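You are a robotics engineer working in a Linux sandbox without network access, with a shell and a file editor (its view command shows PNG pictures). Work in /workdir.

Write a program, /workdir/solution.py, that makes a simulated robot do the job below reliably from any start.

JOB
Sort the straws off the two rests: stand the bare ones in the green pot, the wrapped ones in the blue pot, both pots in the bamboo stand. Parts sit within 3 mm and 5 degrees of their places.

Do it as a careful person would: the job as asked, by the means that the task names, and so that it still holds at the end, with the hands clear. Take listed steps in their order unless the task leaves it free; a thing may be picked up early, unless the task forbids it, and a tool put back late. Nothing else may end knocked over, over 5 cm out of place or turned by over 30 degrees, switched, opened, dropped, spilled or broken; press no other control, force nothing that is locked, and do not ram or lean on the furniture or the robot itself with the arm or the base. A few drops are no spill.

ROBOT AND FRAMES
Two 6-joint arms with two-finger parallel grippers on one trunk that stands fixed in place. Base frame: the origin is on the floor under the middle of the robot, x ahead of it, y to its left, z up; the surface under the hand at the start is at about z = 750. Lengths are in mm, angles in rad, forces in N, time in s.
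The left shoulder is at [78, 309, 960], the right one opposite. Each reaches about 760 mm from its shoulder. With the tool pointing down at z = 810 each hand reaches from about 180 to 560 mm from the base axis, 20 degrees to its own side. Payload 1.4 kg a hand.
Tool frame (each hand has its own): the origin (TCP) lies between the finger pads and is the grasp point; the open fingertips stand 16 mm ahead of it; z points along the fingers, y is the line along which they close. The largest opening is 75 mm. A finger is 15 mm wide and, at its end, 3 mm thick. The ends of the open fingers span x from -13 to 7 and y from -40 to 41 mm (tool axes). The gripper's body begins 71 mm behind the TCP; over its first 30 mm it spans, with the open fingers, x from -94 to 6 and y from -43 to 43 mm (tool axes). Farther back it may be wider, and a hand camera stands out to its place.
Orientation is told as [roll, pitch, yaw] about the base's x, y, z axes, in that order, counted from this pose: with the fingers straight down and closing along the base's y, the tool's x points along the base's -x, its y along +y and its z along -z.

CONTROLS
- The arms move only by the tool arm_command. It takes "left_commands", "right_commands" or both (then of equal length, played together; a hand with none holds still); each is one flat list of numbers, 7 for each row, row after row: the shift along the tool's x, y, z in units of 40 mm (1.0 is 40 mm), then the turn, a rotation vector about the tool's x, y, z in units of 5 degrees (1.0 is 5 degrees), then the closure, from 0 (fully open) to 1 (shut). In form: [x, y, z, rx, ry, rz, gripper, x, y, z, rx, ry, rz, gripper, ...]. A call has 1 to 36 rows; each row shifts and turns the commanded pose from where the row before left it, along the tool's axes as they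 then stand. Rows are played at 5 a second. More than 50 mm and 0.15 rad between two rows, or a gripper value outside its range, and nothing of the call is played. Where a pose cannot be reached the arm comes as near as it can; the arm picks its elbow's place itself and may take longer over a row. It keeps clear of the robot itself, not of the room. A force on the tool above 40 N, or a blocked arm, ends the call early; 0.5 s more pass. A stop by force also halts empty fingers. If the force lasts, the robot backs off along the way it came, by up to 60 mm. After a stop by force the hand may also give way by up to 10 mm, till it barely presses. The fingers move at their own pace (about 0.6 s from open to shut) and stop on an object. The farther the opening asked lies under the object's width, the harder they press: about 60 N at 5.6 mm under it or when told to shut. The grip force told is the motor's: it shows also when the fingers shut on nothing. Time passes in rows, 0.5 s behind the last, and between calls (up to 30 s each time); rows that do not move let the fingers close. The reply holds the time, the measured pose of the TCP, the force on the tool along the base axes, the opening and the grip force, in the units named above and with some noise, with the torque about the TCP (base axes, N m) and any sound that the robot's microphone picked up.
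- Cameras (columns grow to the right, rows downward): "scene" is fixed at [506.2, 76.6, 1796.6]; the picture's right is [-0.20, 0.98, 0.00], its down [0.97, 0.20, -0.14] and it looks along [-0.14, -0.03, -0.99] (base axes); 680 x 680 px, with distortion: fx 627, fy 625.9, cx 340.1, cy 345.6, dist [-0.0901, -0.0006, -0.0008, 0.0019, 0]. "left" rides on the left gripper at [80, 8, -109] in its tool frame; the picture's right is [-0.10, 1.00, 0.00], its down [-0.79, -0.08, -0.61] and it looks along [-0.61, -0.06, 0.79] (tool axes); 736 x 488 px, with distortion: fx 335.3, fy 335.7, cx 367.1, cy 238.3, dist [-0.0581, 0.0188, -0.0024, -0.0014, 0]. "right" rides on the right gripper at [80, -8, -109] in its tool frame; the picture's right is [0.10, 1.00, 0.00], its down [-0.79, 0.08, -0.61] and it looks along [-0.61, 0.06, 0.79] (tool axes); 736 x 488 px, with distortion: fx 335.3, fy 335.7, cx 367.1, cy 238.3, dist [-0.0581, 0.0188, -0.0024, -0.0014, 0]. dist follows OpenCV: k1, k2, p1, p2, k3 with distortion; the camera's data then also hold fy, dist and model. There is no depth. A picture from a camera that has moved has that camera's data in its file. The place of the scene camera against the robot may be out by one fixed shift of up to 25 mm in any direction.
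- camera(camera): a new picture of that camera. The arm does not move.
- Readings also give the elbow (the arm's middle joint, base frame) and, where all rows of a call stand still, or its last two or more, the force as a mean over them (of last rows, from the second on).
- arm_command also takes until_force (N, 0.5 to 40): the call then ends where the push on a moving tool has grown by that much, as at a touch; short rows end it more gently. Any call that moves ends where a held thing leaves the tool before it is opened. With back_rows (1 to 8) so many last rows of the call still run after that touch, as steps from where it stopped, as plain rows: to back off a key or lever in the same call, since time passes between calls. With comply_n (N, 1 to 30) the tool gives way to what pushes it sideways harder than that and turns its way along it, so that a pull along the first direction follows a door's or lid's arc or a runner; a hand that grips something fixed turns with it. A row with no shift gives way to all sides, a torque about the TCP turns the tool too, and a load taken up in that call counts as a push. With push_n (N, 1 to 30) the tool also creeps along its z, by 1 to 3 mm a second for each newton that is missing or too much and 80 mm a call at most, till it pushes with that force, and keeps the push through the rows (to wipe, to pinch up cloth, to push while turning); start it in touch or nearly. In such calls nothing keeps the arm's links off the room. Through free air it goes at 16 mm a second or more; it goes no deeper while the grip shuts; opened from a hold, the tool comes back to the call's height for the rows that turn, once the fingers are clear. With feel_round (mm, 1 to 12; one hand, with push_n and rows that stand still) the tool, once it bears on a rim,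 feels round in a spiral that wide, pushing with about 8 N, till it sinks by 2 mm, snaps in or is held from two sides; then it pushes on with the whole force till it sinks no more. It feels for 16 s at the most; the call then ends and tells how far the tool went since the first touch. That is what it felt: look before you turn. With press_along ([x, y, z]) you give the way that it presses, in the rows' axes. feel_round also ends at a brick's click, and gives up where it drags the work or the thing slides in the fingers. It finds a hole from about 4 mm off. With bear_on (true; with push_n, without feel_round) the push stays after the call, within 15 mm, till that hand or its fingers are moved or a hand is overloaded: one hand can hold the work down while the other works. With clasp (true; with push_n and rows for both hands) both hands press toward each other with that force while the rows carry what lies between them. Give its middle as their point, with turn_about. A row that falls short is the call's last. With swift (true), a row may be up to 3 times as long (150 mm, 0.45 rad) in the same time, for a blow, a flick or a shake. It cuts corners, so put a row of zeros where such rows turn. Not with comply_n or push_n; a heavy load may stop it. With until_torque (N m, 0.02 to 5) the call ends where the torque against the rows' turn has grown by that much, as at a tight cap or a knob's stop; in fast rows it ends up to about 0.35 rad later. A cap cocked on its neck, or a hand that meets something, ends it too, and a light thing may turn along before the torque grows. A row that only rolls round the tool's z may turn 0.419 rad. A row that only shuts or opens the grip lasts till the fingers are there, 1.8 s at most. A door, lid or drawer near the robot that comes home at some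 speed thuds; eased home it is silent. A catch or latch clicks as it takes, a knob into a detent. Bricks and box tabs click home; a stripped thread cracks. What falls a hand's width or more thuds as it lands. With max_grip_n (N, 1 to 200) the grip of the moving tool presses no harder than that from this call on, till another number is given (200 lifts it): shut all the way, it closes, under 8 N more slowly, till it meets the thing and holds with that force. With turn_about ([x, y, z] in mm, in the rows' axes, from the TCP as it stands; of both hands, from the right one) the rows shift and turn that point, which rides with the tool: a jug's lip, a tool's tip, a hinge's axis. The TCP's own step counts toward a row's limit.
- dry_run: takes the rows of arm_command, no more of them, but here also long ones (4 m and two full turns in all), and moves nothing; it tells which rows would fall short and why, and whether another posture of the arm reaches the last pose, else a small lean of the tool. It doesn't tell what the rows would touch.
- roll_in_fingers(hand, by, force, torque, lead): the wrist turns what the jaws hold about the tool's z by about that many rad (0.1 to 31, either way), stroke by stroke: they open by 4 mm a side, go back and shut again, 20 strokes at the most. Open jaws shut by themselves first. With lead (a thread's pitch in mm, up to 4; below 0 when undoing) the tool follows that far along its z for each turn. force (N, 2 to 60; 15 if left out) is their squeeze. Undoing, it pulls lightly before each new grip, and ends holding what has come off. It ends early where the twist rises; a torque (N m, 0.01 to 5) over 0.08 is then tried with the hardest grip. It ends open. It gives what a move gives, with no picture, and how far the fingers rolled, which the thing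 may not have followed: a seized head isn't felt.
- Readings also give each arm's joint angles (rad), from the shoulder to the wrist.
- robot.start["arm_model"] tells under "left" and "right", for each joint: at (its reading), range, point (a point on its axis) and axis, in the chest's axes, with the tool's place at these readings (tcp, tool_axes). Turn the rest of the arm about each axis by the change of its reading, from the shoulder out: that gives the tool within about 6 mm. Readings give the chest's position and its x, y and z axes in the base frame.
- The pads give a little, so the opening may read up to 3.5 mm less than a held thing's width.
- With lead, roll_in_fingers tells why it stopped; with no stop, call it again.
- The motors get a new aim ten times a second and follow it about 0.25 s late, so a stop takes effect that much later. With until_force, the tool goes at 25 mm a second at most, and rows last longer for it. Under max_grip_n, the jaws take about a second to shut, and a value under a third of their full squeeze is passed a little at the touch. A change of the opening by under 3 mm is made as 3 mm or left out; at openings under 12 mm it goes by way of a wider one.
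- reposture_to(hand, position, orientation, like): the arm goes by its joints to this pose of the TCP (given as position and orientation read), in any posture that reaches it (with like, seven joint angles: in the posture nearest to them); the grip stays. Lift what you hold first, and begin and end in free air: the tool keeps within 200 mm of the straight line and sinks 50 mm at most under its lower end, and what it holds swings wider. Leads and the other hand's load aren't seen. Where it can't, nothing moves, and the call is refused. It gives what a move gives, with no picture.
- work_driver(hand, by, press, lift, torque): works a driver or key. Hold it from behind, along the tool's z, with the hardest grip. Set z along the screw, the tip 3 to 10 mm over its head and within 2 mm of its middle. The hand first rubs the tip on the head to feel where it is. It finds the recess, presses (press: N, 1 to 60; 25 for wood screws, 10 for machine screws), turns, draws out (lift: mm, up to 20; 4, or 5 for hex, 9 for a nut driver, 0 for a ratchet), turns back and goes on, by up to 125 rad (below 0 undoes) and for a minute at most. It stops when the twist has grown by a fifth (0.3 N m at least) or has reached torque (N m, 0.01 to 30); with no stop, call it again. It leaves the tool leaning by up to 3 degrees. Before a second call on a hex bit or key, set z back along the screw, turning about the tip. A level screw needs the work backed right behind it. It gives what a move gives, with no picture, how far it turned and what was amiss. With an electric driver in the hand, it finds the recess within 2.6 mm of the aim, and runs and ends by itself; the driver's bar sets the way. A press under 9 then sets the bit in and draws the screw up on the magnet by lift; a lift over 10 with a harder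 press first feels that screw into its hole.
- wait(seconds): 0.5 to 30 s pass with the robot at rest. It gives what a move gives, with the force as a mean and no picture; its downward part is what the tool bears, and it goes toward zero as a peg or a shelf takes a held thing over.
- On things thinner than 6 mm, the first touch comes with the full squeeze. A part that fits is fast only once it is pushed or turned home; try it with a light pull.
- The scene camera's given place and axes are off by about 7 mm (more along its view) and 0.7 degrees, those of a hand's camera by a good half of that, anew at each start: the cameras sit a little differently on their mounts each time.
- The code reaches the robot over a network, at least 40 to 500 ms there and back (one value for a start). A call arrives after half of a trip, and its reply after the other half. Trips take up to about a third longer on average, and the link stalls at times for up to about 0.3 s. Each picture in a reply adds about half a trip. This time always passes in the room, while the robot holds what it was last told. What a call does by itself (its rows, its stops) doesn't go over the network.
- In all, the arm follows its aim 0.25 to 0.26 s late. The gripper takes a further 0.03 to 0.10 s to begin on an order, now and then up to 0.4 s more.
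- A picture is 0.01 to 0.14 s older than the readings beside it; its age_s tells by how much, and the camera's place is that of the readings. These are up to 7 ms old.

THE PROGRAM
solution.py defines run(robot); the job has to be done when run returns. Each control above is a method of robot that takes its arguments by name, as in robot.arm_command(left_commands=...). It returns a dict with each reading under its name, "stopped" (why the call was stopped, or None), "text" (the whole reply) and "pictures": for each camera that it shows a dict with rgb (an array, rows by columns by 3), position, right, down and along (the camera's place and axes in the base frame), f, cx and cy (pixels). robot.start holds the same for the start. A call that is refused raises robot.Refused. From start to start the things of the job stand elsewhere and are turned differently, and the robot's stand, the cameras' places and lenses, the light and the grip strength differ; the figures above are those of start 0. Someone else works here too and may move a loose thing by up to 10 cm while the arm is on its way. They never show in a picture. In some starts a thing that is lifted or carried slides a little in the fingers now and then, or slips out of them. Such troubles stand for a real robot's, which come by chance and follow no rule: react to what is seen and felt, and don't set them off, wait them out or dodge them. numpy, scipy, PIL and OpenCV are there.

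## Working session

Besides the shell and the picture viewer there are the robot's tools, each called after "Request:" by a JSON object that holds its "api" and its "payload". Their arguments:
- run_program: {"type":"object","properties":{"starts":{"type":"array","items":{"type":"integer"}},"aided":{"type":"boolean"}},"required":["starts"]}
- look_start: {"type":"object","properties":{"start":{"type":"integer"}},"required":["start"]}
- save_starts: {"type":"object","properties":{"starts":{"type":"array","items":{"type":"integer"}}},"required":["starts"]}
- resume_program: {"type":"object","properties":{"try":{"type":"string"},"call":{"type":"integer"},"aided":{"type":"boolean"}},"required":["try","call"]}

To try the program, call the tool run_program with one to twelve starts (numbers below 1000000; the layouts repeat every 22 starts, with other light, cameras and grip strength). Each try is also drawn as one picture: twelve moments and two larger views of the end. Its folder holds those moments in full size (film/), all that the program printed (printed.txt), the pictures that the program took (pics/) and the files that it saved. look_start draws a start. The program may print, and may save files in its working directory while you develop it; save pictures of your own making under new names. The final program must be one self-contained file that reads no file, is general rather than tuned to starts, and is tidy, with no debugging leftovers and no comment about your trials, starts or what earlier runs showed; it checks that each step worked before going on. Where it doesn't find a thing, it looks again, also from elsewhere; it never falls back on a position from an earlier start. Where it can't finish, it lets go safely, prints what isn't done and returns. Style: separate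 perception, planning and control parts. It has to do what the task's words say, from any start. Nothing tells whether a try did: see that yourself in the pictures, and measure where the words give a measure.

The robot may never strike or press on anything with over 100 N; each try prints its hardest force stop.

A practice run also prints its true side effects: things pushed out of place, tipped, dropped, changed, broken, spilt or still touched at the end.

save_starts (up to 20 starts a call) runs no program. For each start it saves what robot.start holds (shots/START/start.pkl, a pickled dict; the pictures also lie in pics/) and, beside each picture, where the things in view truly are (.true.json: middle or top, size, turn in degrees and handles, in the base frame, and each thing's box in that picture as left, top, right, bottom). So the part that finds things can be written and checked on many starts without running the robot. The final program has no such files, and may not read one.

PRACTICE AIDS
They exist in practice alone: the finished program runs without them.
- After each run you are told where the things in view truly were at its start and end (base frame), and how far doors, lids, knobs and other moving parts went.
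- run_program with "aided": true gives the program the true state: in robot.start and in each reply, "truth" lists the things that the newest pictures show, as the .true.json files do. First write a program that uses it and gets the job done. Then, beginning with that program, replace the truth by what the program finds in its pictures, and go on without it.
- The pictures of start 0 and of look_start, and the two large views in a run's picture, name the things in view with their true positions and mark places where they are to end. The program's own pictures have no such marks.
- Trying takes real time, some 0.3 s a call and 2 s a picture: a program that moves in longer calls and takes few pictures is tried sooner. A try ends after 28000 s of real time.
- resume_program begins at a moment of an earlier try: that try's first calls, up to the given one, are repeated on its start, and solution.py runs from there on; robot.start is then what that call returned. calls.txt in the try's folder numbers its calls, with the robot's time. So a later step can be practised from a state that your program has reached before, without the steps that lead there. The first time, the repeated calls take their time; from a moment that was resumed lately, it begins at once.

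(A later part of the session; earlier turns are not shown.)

```bash
cd /workdir; cp dev/final_candidate.py solution.py; md5sum solution.py; wc -l dev/src/*; cat dev/src/5_control.py
```

```text
02559eb3240b9d67ea2bc41def8db71b  solution.py
   188 dev/src/1_geometry.py
   287 dev/src/2_models.py
   617 dev/src/3_perception.py
   566 dev/src/4_planning.py
   114 dev/src/5_control.py
   600 dev/src/6_task.py
  2372 total
# ============================================================================
# Control: moving the arms and working the grippers
# ============================================================================


class Trouble(Exception):
    """A step did not work out."""


class Arm:
    """Turns true poses into rows of arm_command, and closes the loop on the readings."""

    def __init__(self, robot, world, name):
        self.robot, self.world, self.name = robot, world, name
        self.hand, self.camera = world.hands[name], world.cameras[name]
        self.command = read_pose(robot.start, name)
        self.opening = FULL_OPENING  # as commanded

    def play(self, poses, **options):
        """Send commanded poses, one to a row; raise Trouble if the robot stops early."""
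        for first in range(0, len(poses), 36):
            rows = []
            for pose in poses[first:first + 36]:
                twist = to_twist(inverse(self.command) @ pose)
                rows += [*(twist[3:] / 40), *(twist[:3] / (5 * DEG)), 1 - self.opening / FULL_OPENING]
                self.command = pose
            try:
                reply = self.robot.arm_command(**{self.name + "_commands": [float(x) for x in rows]}, **options)
                fault = reply["stopped"] or "leant on" in reply["text"] and "it touched something"
            except self.robot.Refused as refusal:
                reply, fault = self.robot.wait(seconds=0.5), refusal
            self.world.note(reply)
            measured = read_pose(reply, self.name)
            lag = to_twist(inverse(measured) @ self.command)
            if fault or np.linalg.norm(lag[3:]) > 10 or np.linalg.norm(lag[:3]) > 3 * DEG:
                self.command = measured
            if fault:
                raise Trouble(f"the {self.name} arm stopped: {fault}")

    def _commanded(self, joints):
        return arm_frames(self.hand.side, joints)[3]

    @staticmethod
    def _shares(first, second, pace):
        """Shares of a stretch, easing in and out, with about the pace in mm to a row."""
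        twist = to_twist(inverse(first) @ second)
        count = int(np.ceil(max(np.linalg.norm(twist[3:]), 330 * np.linalg.norm(twist[:3])) / pace)) + 1
        even = np.arange(1, count + 1) / count
        return (even + even * even * (3 - 2 * even)) / 2

    def travel(self, postures, pace=28.0):
        """Go through the postures, straight in joint space."""
        poses, start = [], ideal_joints(self.hand.side, self.command)
        start = self.hand.joints if start is None else start
        for goal in postures:
            shares = self._shares(self._commanded(start), self._commanded(goal), pace)
            while True:
                stretch = [self._commanded(start + share * (goal - start)) for share in shares]
                steps = np.array([to_twist(inverse(a) @ b) for a, b in zip([self._commanded(start)] + stretch, stretch)])
                if np.linalg.norm(steps[:, 3:], axis=1).max() < 44 and np.linalg.norm(steps[:, :3], axis=1).max() < 0.135:
                    break
                shares = np.interp(np.linspace(0, len(shares), len(shares) + 4)[1:], np.arange(len(shares) + 1), np.r_[0, shares])
            poses += stretch + stretch[-1:]
            start = goal
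        self.play(poses)

    def glide(self, *goals, pace=16.0, **options):
        """Move the tool in straight lines through true poses, keeping the present lead of the command."""
        lead = inverse(self._commanded(self.hand.joints)) @ self.command
        poses, start = [], self.command
        for goal in goals:
            joints = solve_joints(self.hand.side, goal, self.hand.state, margin=0.0)
            if joints is None:
                raise Trouble(f"the {self.name} arm cannot reach its goal")
            end = self._commanded(joints) @ lead
            poses += [between(start, end, share) for share in self._shares(start, end, pace)] + [end]
            start = end
        self.play(poses, **options)

    def miss(self, goal):
        """How far the tool truly is from a pose: shift along the tool's axes and turn."""
        twist = to_twist(inverse(self.hand.pose) @ goal)
        return twist[3:], np.linalg.norm(twist[:3])

    def settle(self, goal, tolerance):
        """Correct the tool's pose until it is within the tolerance; never push on against something."""
        for attempt in range(4):
            offset, angle = self.miss(goal)
            if (abs(offset) < tolerance).all() and angle < 1.5 * DEG:
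                break
            if attempt > 1 and np.linalg.norm(offset) > 8:
                raise Trouble(f"the {self.name} arm is held back")
            self.glide(goal)

    def open(self, opening):
        self.opening = opening
        self.play([self.command] * 3)

    def shut(self, opening, force):
        self.opening = opening
        self.play([self.command] * 5, max_grip_n=force)

    def spans(self, thing):
        """Whether the fingers, on their way to shut, stand about as far apart as that thing is wide."""
        low, high = (4.5, 10.0) if isinstance(thing, Straw) else (50.0, 73.0)
        return max(low, self.opening) < self.hand.opening < high

    def holds(self, thing):
        """Whether the fingers press on the thing. A weak grip is given time to build up, and is read again."""
        if self.spans(thing) and self.hand.grip <= 1:
            self.play([self.command] * 3)
        return self.spans(thing) and self.hand.grip > 1
```

```bash
cd /workdir; cat dev/src/6_task.py
```

```text
# ============================================================================
# Looking about: both arms and the cameras at work together
# ============================================================================


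class Crew:
    """Both arms and the cameras: pictures, moves through free air, and taking stock of the things."""

    def __init__(self, robot):
        self.robot, self.world = robot, World(robot.start)
        self.arms = {hand: Arm(robot, self.world, name) for name, hand in self.world.hands.items()}
        self.start_view = View(robot.start["pictures"]["scene"], self.world.cameras["scene"])
        self.start_cover = cover(self.world, self.start_view)
        self.baseline = None
        self.lost = {False: 0, True: 0}  # bare and wrapped straws whose place is not known
        self.shaken = False  # whether there was a trouble since stock was last taken

    def view(self, name):
        return View(self.robot.camera(camera=name)["pictures"][name], self.world.cameras[name])

    def look(self, name, *needed):
        """Fit the estimate to a new picture, and check that all things are in their places."""
        view = self.view(name)
        self.verify(self.world.observe(view), needed)
        return view

    def verify(self, shares, needed):
        """Seek the things that a view missed with the scene camera. Raise Trouble if one has gone from its place."""
        doubtful = [thing for thing, share in shares.items() if share < FOUND and not isinstance(thing.parent, Hand)
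                    and (thing in needed or not isinstance(thing, Straw))]
        second = self.world.observe(self.view("scene")) if doubtful else {}
        for thing in doubtful:
            if second.get(thing, thing not in needed) < FOUND:
                raise Trouble(f"the {thing.name} is not where it was")

    def regard(self, arm, observer, thing, slip, target):
        """Measure with both hands' cameras how a thing lies in the fingers, and where its target is."""
        self.check_grip(arm, thing)
        shares = fit_held(self.world, self.view(arm.name), self.view(observer.name), thing, slip)
        self.verify(shares, [target])

    def check_pots(self, arm):
        """Raise Trouble if the scene camera or the other hand's should show a standing pot, and neither does."""
        pots, missed = [pot for pot in self.world.all(Pot) if pot.parent is None and pot.colour], set()
        for name in ("scene", self.world.other(arm.hand).name):
            shares = self.world.probe(self.view(name), pots) if pots else {}
            pots = [pot for pot in pots if shares.get(pot, 0) < FOUND]
            missed = (missed | set(shares)) & set(pots)
        for pot in missed:
            raise Trouble(f"the {pot.name} is not where it was")

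    def check_grip(self, arm, thing):
        if not arm.holds(thing):
            raise Trouble(f"the {thing.name} slipped out of the {arm.name} hand")

    def room(self, arm, *later):
        """The room of an arm as it is now, and with the other arm in some later poses."""
        other, thing = self.world.other(arm.hand), self.world.held(arm.hand)
        postures = [other.joints] + [solve_joints(other.side, pose, other.state, margin=0.0) for pose in later]
        return Room(self.world, arm.hand, max(arm.hand.opening, arm.opening),
                    NO_LOAD if thing is None else load_cloud(thing, thing.state),
                    other_postures=[joints for joints in postures if joints is not None])

    def move(self, arm, pose):
        self.assume(arm, solve_joints(arm.hand.side, pose, arm.hand.state, margin=0.0))

    def assume(self, arm, posture):
        """Go to a posture; on the way down among the pots, stop now and then to see that they are still in place."""
        room = self.room(arm)
        route = None if posture is None else room.route(posture)
        if route is None:
            raise Trouble(f"the {arm.name} arm has no free way")
        for count, leg in enumerate(room.legs(route)):
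            if count and not self.shaken:
                self.check_pots(arm)
            arm.travel(leg)

    def park(self, arm):
        if abs(parking(arm.hand) - arm.hand.joints).max() > 0.1:
            self.assume(arm, parking(arm.hand))

    def park_both(self):
        """An arm whose way is barred goes second."""
        for arm in sorted(self.arms.values(), key=lambda arm: self.room(arm).route(parking(arm.hand)) is None):
            self.park(arm)

    def watch(self, worker, target, *poses):
        """Set the other arm where it sees the target and is out of the way of the worker's poses."""
        arm = self.arms[self.world.other(worker.hand)]
        arm.opening = FULL_OPENING
        posture = next(viewpoints(self.room(arm, *poses), arm.camera, target, (45, 35, 55), (440, 500, 570),
                                  (25, 40, 10, 55)), None)
        if posture is None:
            self.park(arm)
        elif abs(posture - arm.hand.joints).max() > 0.1:
            self.assume(arm, posture)
        return arm

    def visit(self, arm, target, pitches, distances, swings=(0, 20, -20, 40, -40)):
        """A view of the target by the arm's camera, or None if there is no place for it."""
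        posture = next(viewpoints(self.room(arm), arm.camera, target, pitches, distances, swings), None)
        if posture is None:
            return None
        self.assume(arm, posture)
        return self.view(arm.name)

    def tour(self):
        """Views of the table from both hands, each of which goes back to its parking place."""
        for arm in self.arms.values():
            for x, y in ((450, 330), (450, 60), (650, 60), (650, 330)):
                view = self.visit(arm, np.array([x, arm.hand.side * y, TABLE]), (10, 25, 40), (360, 420))
                if view is not None:
                    yield view
            self.park(arm)

    def calibrate(self):
        """Measure each hand camera's mount by its fingers, which stay sharp in a mean of pictures from several poses."""
        for arm in self.arms.values():
            pictures, side = [self.view(arm.name).lens], arm.hand.side
            for y, z, heading, pitch in ((330, 1040, 0, 35), (480, 1060, 30, 60)):
                self.move(arm, tool_pose([380, side * y, z], side * heading * DEG, pitch * DEG))
                pictures.append(self.view(arm.name).lens)
            self.park(arm)
            pictures.append(self.view(arm.name).lens)
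            mean = dict(pictures[0], rgb=np.mean([picture["rgb"] for picture in pictures], axis=0))
            fingers = self.world.add(Fingers("fingers", np.eye(4), arm.hand), np.zeros(6))
            self.world.observe(View(mean, arm.camera), [fingers])
            self.world.remove(fingers)

    def find(self, thing, scene):
        """Seek a stand, a rest or a pot near its last place, on the whole table, and then with the hands' cameras."""
        areas = [WORK_AREA]
        if thing in self.world.bodies:
            areas.insert(0, [(value - 130, value + 130) for value in thing.place[:2]])
        if not (any(locate(self.world, scene, thing, area) for area in areas)
                or any(locate(self.world, view, thing) for view in self.tour())):
            raise Trouble(f"the {thing.name} cannot be found")

    def survey(self):
        """Find all things, tell the pots by their colour, and learn the errors of both arms on the way."""
        world, scene = self.world, self.view("scene")
        for kind, name, count in ((Stand, "stand", 1), (Rest, "rest", 2)):
            while len(world.all(kind)) < count:
                self.find(kind(name, None), scene)
        while sum(pot.colour is not None or not pot.tried for pot in world.all(Pot)) < 2:
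            self.find(Pot("pot", None), scene)
        self.list_straws(scene, world.all(Rest))
        hidden = cover(world, scene, clutter(world))
        self.baseline = Baseline(scene, hidden)
        self.baseline.extend(self.start_view, hidden | self.start_cover)
        for arm in self.arms.values():
            self.inspect_rest(arm)
            stand, pots = world.all(Stand)[0], np.mean([pot.place for pot in world.all(Pot)[-2:]], axis=0) + 60 * UP
            for target, pitches, distances in ((stand.place, (10, 20), (330, 380)), (pots, (40,), (400, 450)),
                                               (stand.place, (45,), (380, 420))):
                view = self.visit(arm, target, pitches, distances)
                if view is not None:
                    name_pots(world, view, world.observe(view))
            self.park(arm)
        for pot in world.all(Pot):
            pot.tried = True
        if not {GREEN, BLUE} <= {pot.colour for pot in world.all(Pot)}:
            raise Trouble("the green and the blue pot are not both in sight")

    def inspect_rest(self, arm):
        """Look at the rest on the arm's side from close by."""
        rest = min(self.world.all(Rest), key=lambda rest: stretch(arm.hand, rest.place))
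        view = self.visit(arm, rest.place, (5, 15, 25), (330, 380))
        if view is not None and self.world.observe(view).get(rest, 0) >= FOUND:
            self.list_straws(view, [rest])

    def list_straws(self, view, rests):
        """Enter the straws that a view shows in notches where none is known."""
        world, new = self.world, []
        for rest in rests:
            for notch, content in zip(rest.NOTCHES, notch_contents(world, view, rest)):
                if content in ("bare", "wrapped") and world.in_notch(rest, notch) is None:
                    new.append(world.add(Straw(content == "wrapped", rest.notch_pose(notch), rest), IN_NOTCH))
                    fit_lengthwise(world, view, new[-1], 45)
        shares = world.observe(view) if new else {}
        for straw in new:
            if shares.get(straw, 1) >= FOUND:
                self.enter(straw)
            else:
                world.remove(straw)

    def strike_straws(self, scene):
        """Count as lost the straws that the scene camera does not show in their places."""
        world = self.world
        for rest in world.all(Rest):
            for notch, content in zip(rest.NOTCHES, notch_contents(world, scene, rest)):
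                straw = world.in_notch(rest, notch)
                if straw and content and not straw.name.startswith(content):
                    self.lose(straw)
        for thing, share in world.observe(scene).items():
            if isinstance(thing, Straw) and not isinstance(thing.parent, Hand) and share < FOUND:
                self.lose(thing)

    def lose(self, straw):
        self.world.remove(straw)
        self.lost[straw.wrapped] += 1

    def enter(self, straw):
        self.lost[straw.wrapped] = max(self.lost[straw.wrapped] - 1, 0)

    def take_stock(self):
        """Park the arms, find whatever has moved, and seek the straws that are not in a notch or a pot."""
        world = self.world
        self.park_both()
        scene = self.view("scene")
        standing = [thing for thing in world.all((Stand, Rest, Pot)) if not isinstance(thing.parent, Hand)]
        shares = world.observe(scene, standing)
        for thing in standing:
            if shares.get(thing, 0) < thing.SURE:
                place, covered = thing.place.copy(), cover(world, scene, [thing])
                self.find(thing, scene)
                if self.baseline and not isinstance(thing, Pot) and np.linalg.norm(thing.place - place) > 4:
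                    self.baseline.follow(scene, covered, cover(world, scene, [thing]))
        self.strike_straws(scene)
        self.list_straws(scene, world.all(Rest))
        for arm in self.arms.values():
            if any(self.lost.values()):
                self.inspect_rest(arm)
                self.park(arm)
        if self.baseline:
            for wrapped in (True, False):  # in this order, as a wrapped straw's shadow is like a bare straw
                self.seek_strays(scene, wrapped)
            if not any(self.lost.values()):
                self.baseline.extend(scene, cover(world, scene, clutter(world)))

    def seek_strays(self, scene, wrapped):
        for score, straw in self.baseline.strays(self.world, scene, wrapped, 0.5 if self.lost[wrapped] else 0.0):
            if score < (STRAY_HINT if self.lost[wrapped] else STRAY_PLAIN):
                break
            bed(self.world, scene, straw)
            if self.confirm(straw):
                self.enter(straw)
            else:
                self.world.remove(straw)

    def confirm(self, straw):
        """Look at a stray straw from two sides, to learn how it lies and whether it is one at all."""
        world, arm, shares = self.world, self.arms[nearest_first(self.arms, straw.place)[0]], []
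        for way in (1, -1):
            view = self.visit(arm, straw.place, (10, 25, 40), (270, 330, 400), way * np.array([35, 20, 5]))
            if view is not None:
                world.observe(view)
                fit_lengthwise(world, view, straw, 45)
                bed(world, view, straw)
                shares.append(world.observe(view).get(straw, 0))
        self.park(arm)
        return bool(shares) and np.mean(shares) > FOUND and not runs_along(world, straw)


# ============================================================================
# The task
# ============================================================================

STRAW_WATCH = 125 * UP  # the other hand looks this far above a pot's foot, to see both the pot and the straw
SAME_TROUBLES, ALL_TROUBLES = 3, 25


class Job(Crew):
    """The steps of the job. Each checks its result, and can be begun anew after a trouble."""

    def __init__(self, robot):
        super().__init__(robot)
        self.busy = None  # the hand that last handled a straw
        self.troubles = collections.Counter()

    def pot_for(self, wrapped):
        return next(pot for pot in self.world.all(Pot) if pot.colour == (BLUE if wrapped else GREEN))

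    def fill(self, wrapped):
        """Stand all straws of one kind in their pot."""
        world, pot = self.world, self.pot_for(wrapped)
        for arm in self.arms.values():
            if isinstance(world.held(arm.hand), Straw):
                self.deliver(arm, world.held(arm.hand))
        self.arrange()
        for _ in range(40):
            straws = [straw for straw in world.all(Straw) if straw.wrapped == wrapped]
            if not straws:
                self.take_stock()
                if not any(straw.wrapped == wrapped for straw in world.all(Straw)):
                    return
                continue
            move = choose_straw(world, straws, pot, self.busy)
            if move is not None:
                self.sort(move, pot)
                continue
            pots = sorted(world.all(Pot), key=lambda other: 150 if other is pot else straws[0].distance(other.place[None])[0])
            move = plan_making_way(world, pots, lambda: plan_straw(world, straws[0], pot, list(self.arms), 10))
            if move is None:
                raise Trouble(f"a {straws[0].name} is out of reach")
            self.move_pot(move)

    def arrange(self):
        """Bring pots that have straws to take within easy reach of both arms."""
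        world = self.world
        pots = sorted((self.pot_for(wrapped) for wrapped in (False, True)), key=lambda pot: -pot.place[0])
        for _ in range(4):
            far = [pot for pot in pots if max(stretch(hand, pot.place) for hand in self.arms) > EASY_STRETCH
                   and any(self.pot_for(straw.wrapped) is pot for straw in world.all(Straw))]
            move = far and (plan_staging(world, far) or plan_making_way(
                world, [pot for pot in pots if pot not in far], lambda: plan_staging(world, far), far))
            if not move:
                return
            self.move_pot(move)

    def sort(self, move, pot):
        world, straw, arm = self.world, move.straw, self.arms[move.hand]
        self.busy, arm.opening = arm.hand, STRAW_OPENING
        straw.tries += 1
        self.watch(arm, pot.place + STRAW_WATCH, straw_view(move.grasp), move.goal)
        self.move(arm, straw_view(move.grasp))
        view = self.look(arm.name) if straw.parent is None else self.look(arm.name, straw, straw.parent)
        fit_lengthwise(world, view, straw, 20)
        move = plan_straw(world, straw, pot, [arm.hand], 5)
        if move is None:
            raise Trouble(f"a {straw.name} cannot be grasped")
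        self.take_straw(arm, straw, move.grasp)
        if move.berth is None:
            self.deliver(arm, straw)
        else:
            self.lay(arm, straw, move.berth)

    def take_straw(self, arm, straw, grasp):
        self.move(arm, above(grasp, 30))
        arm.glide(above(grasp, 17), pace=10)
        arm.settle(above(grasp, 17), (3, 1, 3))
        arm.glide(grasp, pace=8)
        arm.settle(grasp, (2.5, 1.5, 1.5))
        arm.shut(5.0, 8)
        if not arm.holds(straw):
            raise Trouble(f"the grasp of a {straw.name} failed")
        if straw.parent is not None:
            self.world.loosen(straw.parent, NUDGE_OF_REST)
        self.world.put(straw, arm.hand.pose @ pinched(inverse(arm.hand.pose) @ straw.pose), IN_FINGERS, arm.hand)
        arm.glide(above(grasp, 12), above(grasp, 60), pace=14)
        self.check_grip(arm, straw)

    def deliver(self, arm, straw):
        """Stand a held straw in its pot; put it down again if that cannot be done."""
        world, pot = self.world, self.pot_for(straw.wrapped)
        for attempt in range(4):
            way = plan_insertion(world, arm.hand, straw, straw.state, pot, 0)
            if way is None:
                self.lay(arm, straw)
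                raise Trouble(f"the {pot.name} is out of reach")
            offset, angle = arm.miss(way.clear)
            if attempt and np.linalg.norm(offset) < 30 and angle < 10 * DEG:
                break
            observer = self.watch(arm, pot.place + STRAW_WATCH, way.clear, way.release)
            self.move(arm, way.clear)
            self.regard(arm, observer, straw, SLIP_OF_STRAW, pot)
        try:
            arm.glide(way.mouth, pace=18)
            self.check_pots(arm)
            arm.glide(way.release, pace=18)
            if arm.holds(straw):
                self.regard(arm, observer, straw, SLIP_OF_STRAW / 2, pot)
                if not enters(straw, pot):
                    raise Trouble(f"a {straw.name} missed the {pot.name}")
        except Trouble:
            arm.glide(way.mouth, way.clear)
            raise
        slipped = not arm.holds(straw)
        arm.open(STRAW_OPENING)
        world.remove(straw)
        pot.straws.append(straw)
        world.loosen(pot, NUDGE_OF_POT)
        arm.glide(way.away)
        if slipped:
            raise Trouble(f"a {straw.name} slipped out over the {pot.name}")

    def lay(self, arm, straw, *berth):
        """Lay a held straw in the berth, or else in the first place that the arm can reach with it.

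        One that lies so badly in the fingers that there is no such place is left to swing level as it touches down.
        """
        for swing in (0, PLAIN_LEAN - footward(straw.state)[1]):
            straw.state = turn("y", swing) @ straw.state
            places = itertools.chain(berth, resting_places(self.world, arm.hand, straw))
            if any(self.lay_at(arm, straw, *place) for place in places):
                return
        raise Trouble(f"there is no place for the {straw.name}")

    def lay_at(self, arm, straw, rest, target):
        """Lay a held straw on a rest or, with none, on the table. Tell whether the arm could reach the target."""
        world, room = self.world, Room(self.world, arm.hand, STRAW_OPENING)
        pose, frame = laying(room, straw.state, target, 2), rest or world.all(Stand)[0]
        if pose is None:
            return False
        local = inverse(frame.pose) @ target
        self.move(arm, above(pose, 30))
        self.check_grip(arm, straw)
        world.loosen(straw, SLIP_OF_STRAW / 3)
        self.look(arm.name, rest)
        pose = laying(room, straw.state, frame.pose @ local, 1)
        if pose is None:
            return False
        arm.settle(above(pose, 12), (2, 1, 3))
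        arm.glide(pose, pace=8)
        self.check_grip(arm, straw)
        arm.open(STRAW_OPENING)
        world.put(straw, frame.pose @ local, IN_NOTCH, rest)
        arm.glide(above(pose, 12), above(pose, 45))
        if rest is None:
            self.lose(straw)
        else:
            world.loosen(rest, NUDGE_OF_REST)
        return True

    def seats(self):
        return dict(zip((self.pot_for(False), self.pot_for(True)), self.world.all(Stand)[0].holes()))

    def seat(self):
        """Stand both pots in the holes; one that sits too near its hole's wall is set a second time."""
        self.unload()
        for _ in range(6):
            places = {pot: hole for pot, hole in self.seats().items() if not sits(pot, hole, 2.3 if pot.sets < 2 else 3)}
            if not places:
                return
            plan = functools.partial(plan_seating, self.world, places)
            move = plan() or plan_making_way(self.world, self.world.all(Pot), plan)
            if move is None:
                raise Trouble("no hand can bring a pot to the stand")
            self.move_pot(move)
            move.pot.sets += move.place is places.get(move.pot)

    def move_pot(self, move):
        arm, pot, origin = self.arms[move.hand], move.pot, move.pot.place.copy()
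        arm.opening = FULL_OPENING
        observer = self.watch(arm, move.place + 50 * UP, move.hold, move.goal, *pot_approach(move.goal))
        self.take_pot(arm, pot, move.hold)
        try:
            self.bring_pot(arm, observer, pot, move.place)
        except Trouble:
            if pot.parent is arm.hand and arm.holds(pot):
                self.bring_pot(arm, observer, pot, origin)
            raise

    def take_pot(self, arm, pot, hold):
        world, relative = self.world, shift(*-pot.place) @ hold
        self.move(arm, pot_approach(hold)[0])
        self.look(arm.name, pot)
        for pose in pot_approach(shift(*pot.place) @ relative)[1:]:
            arm.glide(pose)
            self.look(arm.name, pot)
        hold = shift(*pot.place) @ relative
        arm.settle(backed_off(hold, POT_STANDOFF), (2, 0.8, 2))
        arm.glide(backed_off(hold, 28), pace=8)
        arm.settle(backed_off(hold, 28), (2, 0.8, 2))
        arm.glide(hold, pace=8)
        arm.settle(hold, (2.5, 1.5, 2.5))
        arm.shut(0.0, 4)
        if not arm.holds(pot):
            raise Trouble(f"the grasp of the {pot.name} failed")
        world.put(pot, arm.hand.pose @ pinched(inverse(arm.hand.pose) @ pot.pose), IN_FINGERS, arm.hand)
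        pot.squeeze = arm.hand.opening / (2 * pot.radius(POT_GRIP_HEIGHT))

    def bring_pot(self, arm, observer, pot, place):
        """Carry a held pot low to the place, set it down and draw back."""
        lifted = raised(arm.hand.pose, max(carry_height(pot.place, place) - pot.place[2], 0))
        arm.glide(lifted, pace=8)
        arm.settle(lifted, 3)
        self.check_grip(arm, pot)
        carry = plan_carry(self.world, arm.hand, pot, pot.state, lifted, place, 2)
        if carry is None:
            raise Trouble(f"there is no way for the {pot.name}")
        arm.glide(*carry[1], pace=12)
        self.lower_pot(arm, observer, pot, place, bearing(carry[2][:3, 2]))
        hold = arm.hand.pose
        self.release_pot(arm, pot)
        self.look(observer.name, pot)
        self.move(arm, pot_approach(hold)[0])

    def lower_pot(self, arm, observer, pot, place, heading):
        """Lower a held pot in steps, centring it by sight before each, until it is seen to stand at the place."""
        stand, in_stand = self.world.all(Stand)[0], place[2] > TABLE + 4
        for _ in range(3):
            self.regard(arm, observer, pot, SLIP_OF_POT, stand)
            for height in (27, 9, -1) if in_stand else (9, -1):
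                if in_stand:
                    place = min(stand.holes(), key=lambda hole: np.linalg.norm(hole - place))
                hold = pot_setting(Room(self.world, arm.hand, FULL_OPENING), pot.state, place, heading)
                arm.settle(raised(hold, pot.place[2] - place[2]), (1.2, 0.7, 1.2))
                arm.glide(raised(hold, height), pace=6)
                self.regard(arm, observer, pot, SLIP_OF_POT / 3, stand)
                if in_stand and pot.place[2] > place[2] + height + 8:
                    break
            else:
                if np.linalg.norm(pot.place - place) < (8 if in_stand else 15):
                    return
            arm.glide(raised(arm.hand.pose, carry_height(place) - pot.place[2]), pace=8)
        raise Trouble(f"the {pot.name} does not go down into its place")

    def release_pot(self, arm, pot):
        """Open and draw back. A pot that jams in the open fingers is set back, and stripped off by sinking the hand."""
        hold, held = arm.hand.pose, pot.state
        arm.open(FULL_OPENING)
        self.set_free(pot)
        for _ in range(3):
            way_out = pot_exit(hold)
            arm.glide(*way_out, pace=8)
            view = self.view(arm.name)
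            if not came_along(self.world, view, pot, held):
                return self.verify(self.world.observe(view), [pot])
            room = Room(self.world, arm.hand, FULL_OPENING, ignore=[pot])
            sink = np.clip(room.clearance([hold, way_out[0]]) - 5, 0, 10)
            arm.glide(raised(hold, 30), hold, raised(hold, -sink), pace=8)
            hold, held = raised(hold, -sink), inverse(arm.hand.pose) @ pot.pose
        raise Trouble(f"the {pot.name} sticks in the {arm.name} hand")

    def set_free(self, pot):
        upright = shift(*pot.place[:2], ground_height(self.world, pot.place))
        self.world.put(pot, upright, SET_DOWN, source=self.world.all(Stand)[0])
        pot.squeeze = 1.0

    def unload(self):
        """Put down the straws that the hands still hold."""
        for hand, arm in self.arms.items():
            if isinstance(self.world.held(hand), Straw):
                self.lay(arm, self.world.held(hand))

    def free_hands(self):
        """Note what has left the hands, set a held pot down, and draw the hands out from among the things."""
        world = self.world
        for hand, arm in self.arms.items():
            thing = world.held(hand)
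            if isinstance(thing, Straw) and not arm.holds(thing):
                self.lose(thing)
            elif isinstance(thing, Pot):
                if arm.holds(thing):
                    with contextlib.suppress(Trouble):
                        arm.glide(raised(hand.pose, ground_height(world, thing.place) - thing.place[2]), pace=6)
                self.set_free(thing)
            if world.held(hand) is None and arm.opening < STRAW_OPENING:
                arm.open(FULL_OPENING if hand.opening > STRAW_OPENING or isinstance(thing, Pot) else STRAW_OPENING)
            if hand.place[2] < TABLE + 60:
                arm.glide(raised(hand.pose, 12), above(hand.pose, 50), pace=10)
            elif any(pot.distance(hand.place[None])[0] < 10 for pot in world.all(Pot)):
                arm.glide(*pot_exit(hand.pose), pace=8)

    def persist(self, step, *arguments):
        """Try a step until it works, or until a trouble keeps coming back with no headway. Tell whether it worked."""
        while True:
            try:
                if self.shaken:
                    self.free_hands()
                    self.take_stock()
                    self.shaken = False
                step(*arguments)
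                return True
            except Trouble as trouble:
                print("Trouble:", trouble)
                case = str(trouble), sum(len(pot.straws) for pot in self.world.all(Pot))
                self.troubles[case] += 1
                self.shaken = True
                if self.troubles[case] >= SAME_TROUBLES or sum(self.troubles.values()) >= ALL_TROUBLES:
                    return False

    def stand_down(self):
        """Leave nothing in the hands, and park them."""
        for step in [self.free_hands, self.unload] + [functools.partial(self.park, arm) for arm in self.arms.values()]:
            try:
                step()
            except Trouble as trouble:
                print("Trouble:", trouble)

    def faults(self):
        """What is not done, in words."""
        faults = [f"a {straw.name} is not in its pot" for straw in self.world.all(Straw)]
        faults += [f"{count} {Straw(wrapped, None).name}(s) not found" for wrapped, count in self.lost.items() if count]
        return faults + [f"the {pot.name} is not in the stand" for pot, hole in self.seats().items() if not sits(pot, hole, 3)]

    def work(self):
        """Do the job, and once more whatever the last look shows to be undone. Tell what is still not done."""
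        self.persist(self.calibrate)
        if not self.persist(self.survey):
            return ["the things of the job were not all found"]
        for _ in range(2):
            for wrapped in (False, True, False, True):  # a straw that was hemmed in may be free the second time
                left = any(straw.wrapped == wrapped for straw in self.world.all(Straw))
                if left and not self.persist(self.fill, wrapped):
                    self.stand_down()
            self.persist(self.seat)
            if not self.persist(self.take_stock):
                return self.faults() + ["the result could not be checked"]
            if not self.faults():
                break
        return self.faults()


def run(robot):
    job = Job(robot)
    faults = job.work()
    job.stand_down()
    print("Not done: " + "; ".join(faults) + "." if faults else "Done.")
```

```bash
cd /workdir; cat dev/src/2_models.py | sed -n 1,287p; ls; ls runs 2>/dev/null | tail -20
```

```text
# ============================================================================
# Models of the things: their solids, and the edges that they show in a picture
# ============================================================================

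GREY, WHITE, GREEN, BLUE, EITHER = range(5)  # picture channels for edges; in the last, either side may be the brighter


def edge_rows(points, tangents, brighter, channel):
    """One row for each edge point: place, direction, way to the brighter side, channel."""
    columns = [np.broadcast_to(column, points.shape) for column in (points, tangents, brighter)]
    return np.hstack(columns + [np.full((len(points), 1), channel)])


def line_edge(start, end, count, brighter, channel=GREY):
    start, end = np.array(start, float), np.array(end, float)
    points = start + (np.arange(count)[:, None] + 0.5) / count * (end - start)
    return edge_rows(points, unit(end - start), np.array(brighter, float), channel)


def arc_edge(centre, radius, angles, outward, upward, channel=GREY):
    out = ring(1.0, 0.0, angles)
    return edge_rows(centre + radius * out, np.cross(UP, out), outward * out + upward * UP, channel)


class Body:
    """Something rigid whose pose in its parent's frame is estimated."""

    size = 6
    parts = ()
    slack = 0.1  # how much thicker or thinner than its model it may look
    SURE = 0.85  # the share of its edges that the scene camera finds as long as it has not moved
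    NEAR_MISSES = ()  # shifts along its x at which many of its edges would seem to fit as well

    def __init__(self, name, state, parent=None):
        self.name, self.state, self.parent = name, state, parent

    @property
    def pose(self):
        return self.state if self.parent is None else self.parent.pose @ self.state

    @property
    def place(self):
        return self.pose[:3, 3]

    @property
    def axis(self):
        return self.pose[:3, 2]

    def lineage(self):
        return [self] + ([] if self.parent is None else self.parent.lineage())

    def moved(self, state, step):
        pose = shift(*(state[:3, 3] + step[3:]))
        pose[:3, :3] = Rotation.from_rotvec(step[:3]).as_matrix() @ state[:3, :3]
        return pose

    def motion(self):
        """The body's turn and shift, along the world's axes, for a unit step of each of its unknowns."""
        return np.eye(6) if self.parent is None else np.kron(np.eye(2), self.parent.pose[:3, :3])

    def edges(self, eye):
        return np.zeros((0, 10))

    def distance(self, points):
        local = apply(inverse(self.pose), points)
        return np.min([part.distance(local) for part in self.parts], axis=0)


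class Stand(Body):
    """The bamboo block; x runs along it."""

    HALF_LENGTH, HALF_WIDTH, HEIGHT = 124.9, 51.8, 30.0
    HOLE_OFFSET, HOLE_RADIUS, HOLE_FLOOR = 62.4, 32.4, 8.0
    PATTERN_HEIGHT, PATTERN_TURNS = HEIGHT, np.arange(0, 180, 4) * DEG
    parts = (Convex(box((-HALF_LENGTH, HALF_LENGTH), (-HALF_WIDTH, HALF_WIDTH), (0, HEIGHT))),)

    def holes(self):
        """Middles of the two holes' floors, from right to left."""
        holes = apply(self.pose, [[way * self.HOLE_OFFSET, 0, self.HOLE_FLOOR] for way in (-1, 1)])
        return holes[np.argsort(holes[:, 1])]

    def edges(self, eye):
        x, y, z = self.HALF_LENGTH, self.HALF_WIDTH, self.HEIGHT
        rows = []
        for way in (-1, 1):
            rows += [line_edge([5 - x, way * y, z], [x - 5, way * y, z], 24, [0, -way, 0]),
                     line_edge([way * x, 5 - y, z], [way * x, y - 5, z], 12, [-way, 0, 0]),
                     arc_edge([way * self.HOLE_OFFSET, 0, z], self.HOLE_RADIUS, np.arange(24) * np.pi / 12, 1, 0)]
        return np.vstack(rows)

    @classmethod
    def pattern(cls, x, y):
        """Brightness from above, and where it counts."""
        outside = np.maximum(abs(x) - cls.HALF_LENGTH, abs(y) - cls.HALF_WIDTH)
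        hole = np.hypot(abs(x) - cls.HOLE_OFFSET, y) < cls.HOLE_RADIUS
        return (outside < 0) * (1 - 0.45 * hole), outside < 14


class Rest(Body):
    """A plate with two notched ribs; the straws lie along its y."""

    HALF_X, HALF_Y, PLATE = 94.9, 84.9, 5.7
    RIB_OFFSET, RIB_HALF, RIB_TOP = 65.0, 3.9, 22.0
    NOTCHES, STRAW_HEIGHT = 31.0 * (np.arange(6) - 2.5), 21.8
    PATTERN_HEIGHT, PATTERN_TURNS = 10.0, np.arange(0, 180, 4) * DEG
    NEAR_MISSES = (16, -16, 31, -31, 8, -8, 23, -23)
    parts = (Convex(box((-HALF_X, HALF_X), (-HALF_Y, HALF_Y), (0, PLATE))),
             Convex(box((-HALF_X, HALF_X), (RIB_OFFSET - RIB_HALF, RIB_OFFSET + RIB_HALF), (0, RIB_TOP))),
             Convex(box((-HALF_X, HALF_X), (-RIB_OFFSET - RIB_HALF, RIB_HALF - RIB_OFFSET), (0, RIB_TOP))))

    def notch_pose(self, notch, drawn=0.0):
        """The pose in the rest of a straw that lies in that notch, shifted along itself."""
        return shift(notch, drawn, self.STRAW_HEIGHT) @ turn("x", np.pi / 2)

    def edges(self, eye):
        x, y, z = self.HALF_X, self.HALF_Y, self.PLATE
        rows = []
        for way in (-1, 1):
            if way * eye[0] < x:
                rows.append(line_edge([way * x, -50, z], [way * x, 50, z], 10, [-way, 0, 0]))
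            if way * eye[1] < y + 0.3 * eye[2]:
                rows.append(line_edge([8 - x, way * y, z], [x - 8, way * y, z], 22, [0, -way, 0]))
            for tooth, flank in itertools.product(self.NOTCHES[1:] - 15.5, (-1, 1)):
                rib = way * self.RIB_OFFSET + flank * self.RIB_HALF
                rows.append(line_edge([tooth - 7, rib, self.RIB_TOP], [tooth + 7, rib, self.RIB_TOP], 2, [0, -flank, 0]))
        points = np.vstack(rows)
        shaded = self.parts[1].blocks(points[:, :3], eye, 1.5) | self.parts[2].blocks(points[:, :3], eye, 1.5)
        return points[~shaded | (points[:, 2] > z)]

    @classmethod
    def pattern(cls, x, y):
        outside = np.maximum(abs(x) - cls.HALF_X, abs(y) - cls.HALF_Y)
        notch = abs(x[..., None] - cls.NOTCHES).min(-1) < 8
        rib = abs(abs(y) - cls.RIB_OFFSET) < cls.RIB_HALF
        return (outside < 0) * (1 + 0.4 * rib), (outside < 14) & ~notch


class Pot(Body):
    """A tapered paper pot; its origin is the middle of its foot."""

    FOOT_RADIUS, TOP_RADIUS, RIM_RADIUS, HEIGHT, FLOOR = 28.06, 40.2, 41.2, 148.4, 4.0
    BAND, SURE = (9.4, 135.7), 0.5
    PATTERN_HEIGHT, PATTERN_TURNS = HEIGHT, (0.0,)
    parts = (Convex(rings((FOOT_RADIUS, 0), (RIM_RADIUS, HEIGHT))),)

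    def __init__(self, name, state, parent=None):
        super().__init__(name, state, parent)
        self.colour, self.straws = None, []
        self.tried, self.sets = False, 0
        self.squeeze = 1.0  # how far a grip flattens it along its y

    @property
    def slack(self):
        return 0.3 if self.parent is None else 1.5

    @classmethod
    def radius(cls, height):
        return cls.FOOT_RADIUS + (cls.TOP_RADIUS - cls.FOOT_RADIUS) * height / cls.HEIGHT

    def edges(self, eye):
        scale = np.array([1, self.squeeze, 1])
        eye = eye / scale
        facing, ratio = bearing(eye), self.radius(eye[2]) / np.hypot(eye[0], eye[1])
        rows = [np.zeros((0, 10))]
        if self.colour is not None and ratio < 0.7:
            half, count = np.arccos(ratio), min(int(18 * np.hypot(*unit(eye)[:2])), 14)
            for out in ring(1.0, 0.0, facing + np.array([-half, half])):
                low, high = (out * self.radius(z) + z * UP for z in (15, 128))
                rows.append(line_edge(low, high, count, -out, self.colour))
            angles = facing + np.linspace(-0.7, 0.7, 10) * half
            for height, upward in zip(self.BAND, (1, -1)):
                if abs(eye[2] - height) < 2 * np.hypot(eye[0], eye[1]):
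                    rows.append(arc_edge(height * UP, self.radius(height), angles, 0, upward, self.colour))
        if eye[2] > self.HEIGHT + 30:
            angles = facing + np.pi + np.linspace(-1, 1, 32) * (1.3 if eye[2] < 600 else 3.04)
            rows.append(arc_edge(self.HEIGHT * UP, self.RIM_RADIUS, angles, -1, 0, WHITE))
        return np.vstack(rows) * np.r_[scale, np.ones(7)]

    @classmethod
    def pattern(cls, x, y):
        outside = np.hypot(x, y) - cls.RIM_RADIUS
        return (outside < 0) * (1 + 0.5 * (outside > -5)), (outside < 12) & (outside > -18)


class Sheaf(Body):
    """The room that straws standing in a pot may take up above its rim."""

    def __init__(self, pot, *newcomers):
        super().__init__("sheaf", pot.pose)
        self.top = pot.FLOOR + max(2 * straw.half for straw in [*pot.straws, *newcomers])
        radius = pot.RIM_RADIUS + 0.36 * (self.top - pot.HEIGHT)
        self.parts = (Convex(rings((pot.RIM_RADIUS, pot.HEIGHT), (radius, self.top - 12), (radius - 8, self.top))),)


class Straw(Body):
    """A bare (black) or wrapped (white) straw along its own z."""

    def __init__(self, wrapped, state, parent=None):
        super().__init__("wrapped straw" if wrapped else "bare straw", state, parent)
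        self.wrapped, self.tries = wrapped, 0
        # It is brighter or darker than its ground, and can be told from it at some least contrast.
        self.sign, self.channel, self.contrast = (1, WHITE, 25) if wrapped else (-1, GREY, 8)
        self.radius, self.half, self.slack = (3.9, 110.0, 0.6) if wrapped else (3.4, 100.0, 0.3)
        self.parts = (Convex(rings((self.radius, -self.half), (self.radius, self.half))),)

    def ends(self):
        return apply(self.pose, [-self.half * UP, self.half * UP])

    def beside(self, points, lengths=1.0):
        """Which points lie on the straw or in its shadow, if it were that many times as long."""
        local = apply(inverse(self.pose), points)
        return (np.hypot(local[..., 0], local[..., 1]) < 15) & (abs(local[..., 2]) < lengths * self.half)

    def edges(self, eye):
        across = unit(np.cross(UP, eye))
        reach = 56 if isinstance(self.parent, Rest) and not self.wrapped else self.half - 14
        count = int(reach / np.clip(np.linalg.norm(eye) / 80, 3, 5))
        channel = EITHER if self.wrapped and isinstance(self.parent, Hand) else self.channel  # white is dark against lamps
        return np.vstack([line_edge(out * self.radius - reach * UP, out * self.radius + reach * UP,
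                                    count, -self.sign * out, channel) for out in (across, -across)])


class Fingers(Body):
    """The outline of the fully open fingers, from which a hand camera's mount is measured."""

    # Stretches of one finger's outline (x, y beyond its pad, z), points on each, way to the background.
    OUTLINE = (((5.4, -0.2, 14.7), (5.8, 2.7, 15.4), 2, (0, 0, 1)),
               ((5.8, 2.7, 15.4), (5.9, 7.6, -12.0), 8, (0, 1, 0)),
               ((5.9, 7.6, -12.0), (6.0, 22.1, -46.9), 12, (0, 1, 0)),
               ((1.0, 0.1, 15.2), (-5.4, 0.1, 14.8), 2, (0, -1, 0)),
               ((-5.4, 0.1, 14.8), (-19.4, 0.2, -0.7), 8, (0, -1, 0)),
               ((-19.4, 0.2, -0.7), (-49.2, 2.4, -32.6), 8, (0, -1, 0)))

    def edges(self, eye):
        pad = np.array([0, FULL_OPENING / 2, 0])
        return np.vstack([line_edge((pad + start) * mirror, (pad + end) * mirror, count, mirror * way)
                          for start, end, count, way in self.OUTLINE
                          for mirror in np.array([[1, 1, 1], [1, -1, 1]])])


class Hand(Body):
    """A gripper on its arm; the unknowns are the errors of the arm's readings."""

    size = len(ERROR_SPREAD)
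    # One finger in two convex pieces (x, y beyond its pad, z).
    FINGER = (np.vstack([box((6.5, -8), (0, 3), (16,)), box((6.5, -31), (0, 8), (-12,))]),
              np.vstack([box((6.5, -31), (0, 8), (-12,)), box((6.5, -52), (0, 17), (-33,)),
                         box((6.5, -92), (0, 26), (-54, -66))]))
    BODY = Convex(box((8, -96), (-52, 52), (-55, -82)))
    MOTORS = Convex(box((-12, -76), (-32, 32), (-82, -200)))
    LENS = Convex(apply(shift(80, 0, -109) @ turn("y", -37.6 * DEG), box((-12, 12), (-21, 21), (-22, 1))))
    STALK = Convex(box((-12, 80), (-12, 12), (-124, -112)))
    UPPER_ARM = Convex(box((-40, 40), (-45, 45), (-30, 300)))
    FOREARM = Convex(box((-35, 285), (-45, 45), (-35, 100)))
    WRIST = Convex(box((-45, 45), (-45, 45), (-110, 35)))
    WRIST_MOTOR = Convex(box((30, 92), (-31, 31), (-105, -43)))

    def __init__(self, name):
        super().__init__(name, NO_ERROR)
        self.side, self.joints, self.opening, self.grip = SIDE[name], None, FULL_OPENING, 0.0

    @property
    def pose(self):
        return arm_frames(self.side, self.joints, self.state)[3]

    @property
    def parts(self):
        return self.fingers(self.opening) + [self.BODY, self.MOTORS, self.LENS, self.STALK]

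    @classmethod
    def fingers(cls, opening):
        return [Convex((piece + [0, opening / 2, 0]) * [1, way, 1]) for piece in cls.FINGER for way in (1, -1)]

    def links(self, joints):
        """The arm's links, each as a pose and a solid."""
        shoulder, elbow, wrist, _ = arm_frames(self.side, joints, self.state)
        return [(shoulder, self.UPPER_ARM), (elbow, self.FOREARM), (wrist, self.WRIST), (wrist, self.WRIST_MOTOR)]

    def moved(self, state, step):
        return state + step

    def motion(self):
        pose, steps = self.pose, np.diag(ERROR_SPREAD * 1e-3)
        twists = [to_twist(inverse(pose) @ arm_frames(self.side, self.joints, self.state + step)[3]) for step in steps]
        return np.kron(np.eye(2), pose[:3, :3]) @ np.transpose(twists) / np.diag(steps)


dev
pics
runs
shots
solution.py
start0
view
037_start3001
037_start3002
037_start3003
037_start3004
037_start3005
037_start3006
037_start3007
037_start3008
037_start3009
037_start3010
037_start3011
038_start3002
039_start3002
040_start3002
041_start3002
042_start3002
043_start3002
044_start3002
045_start3002
046_start3002
```

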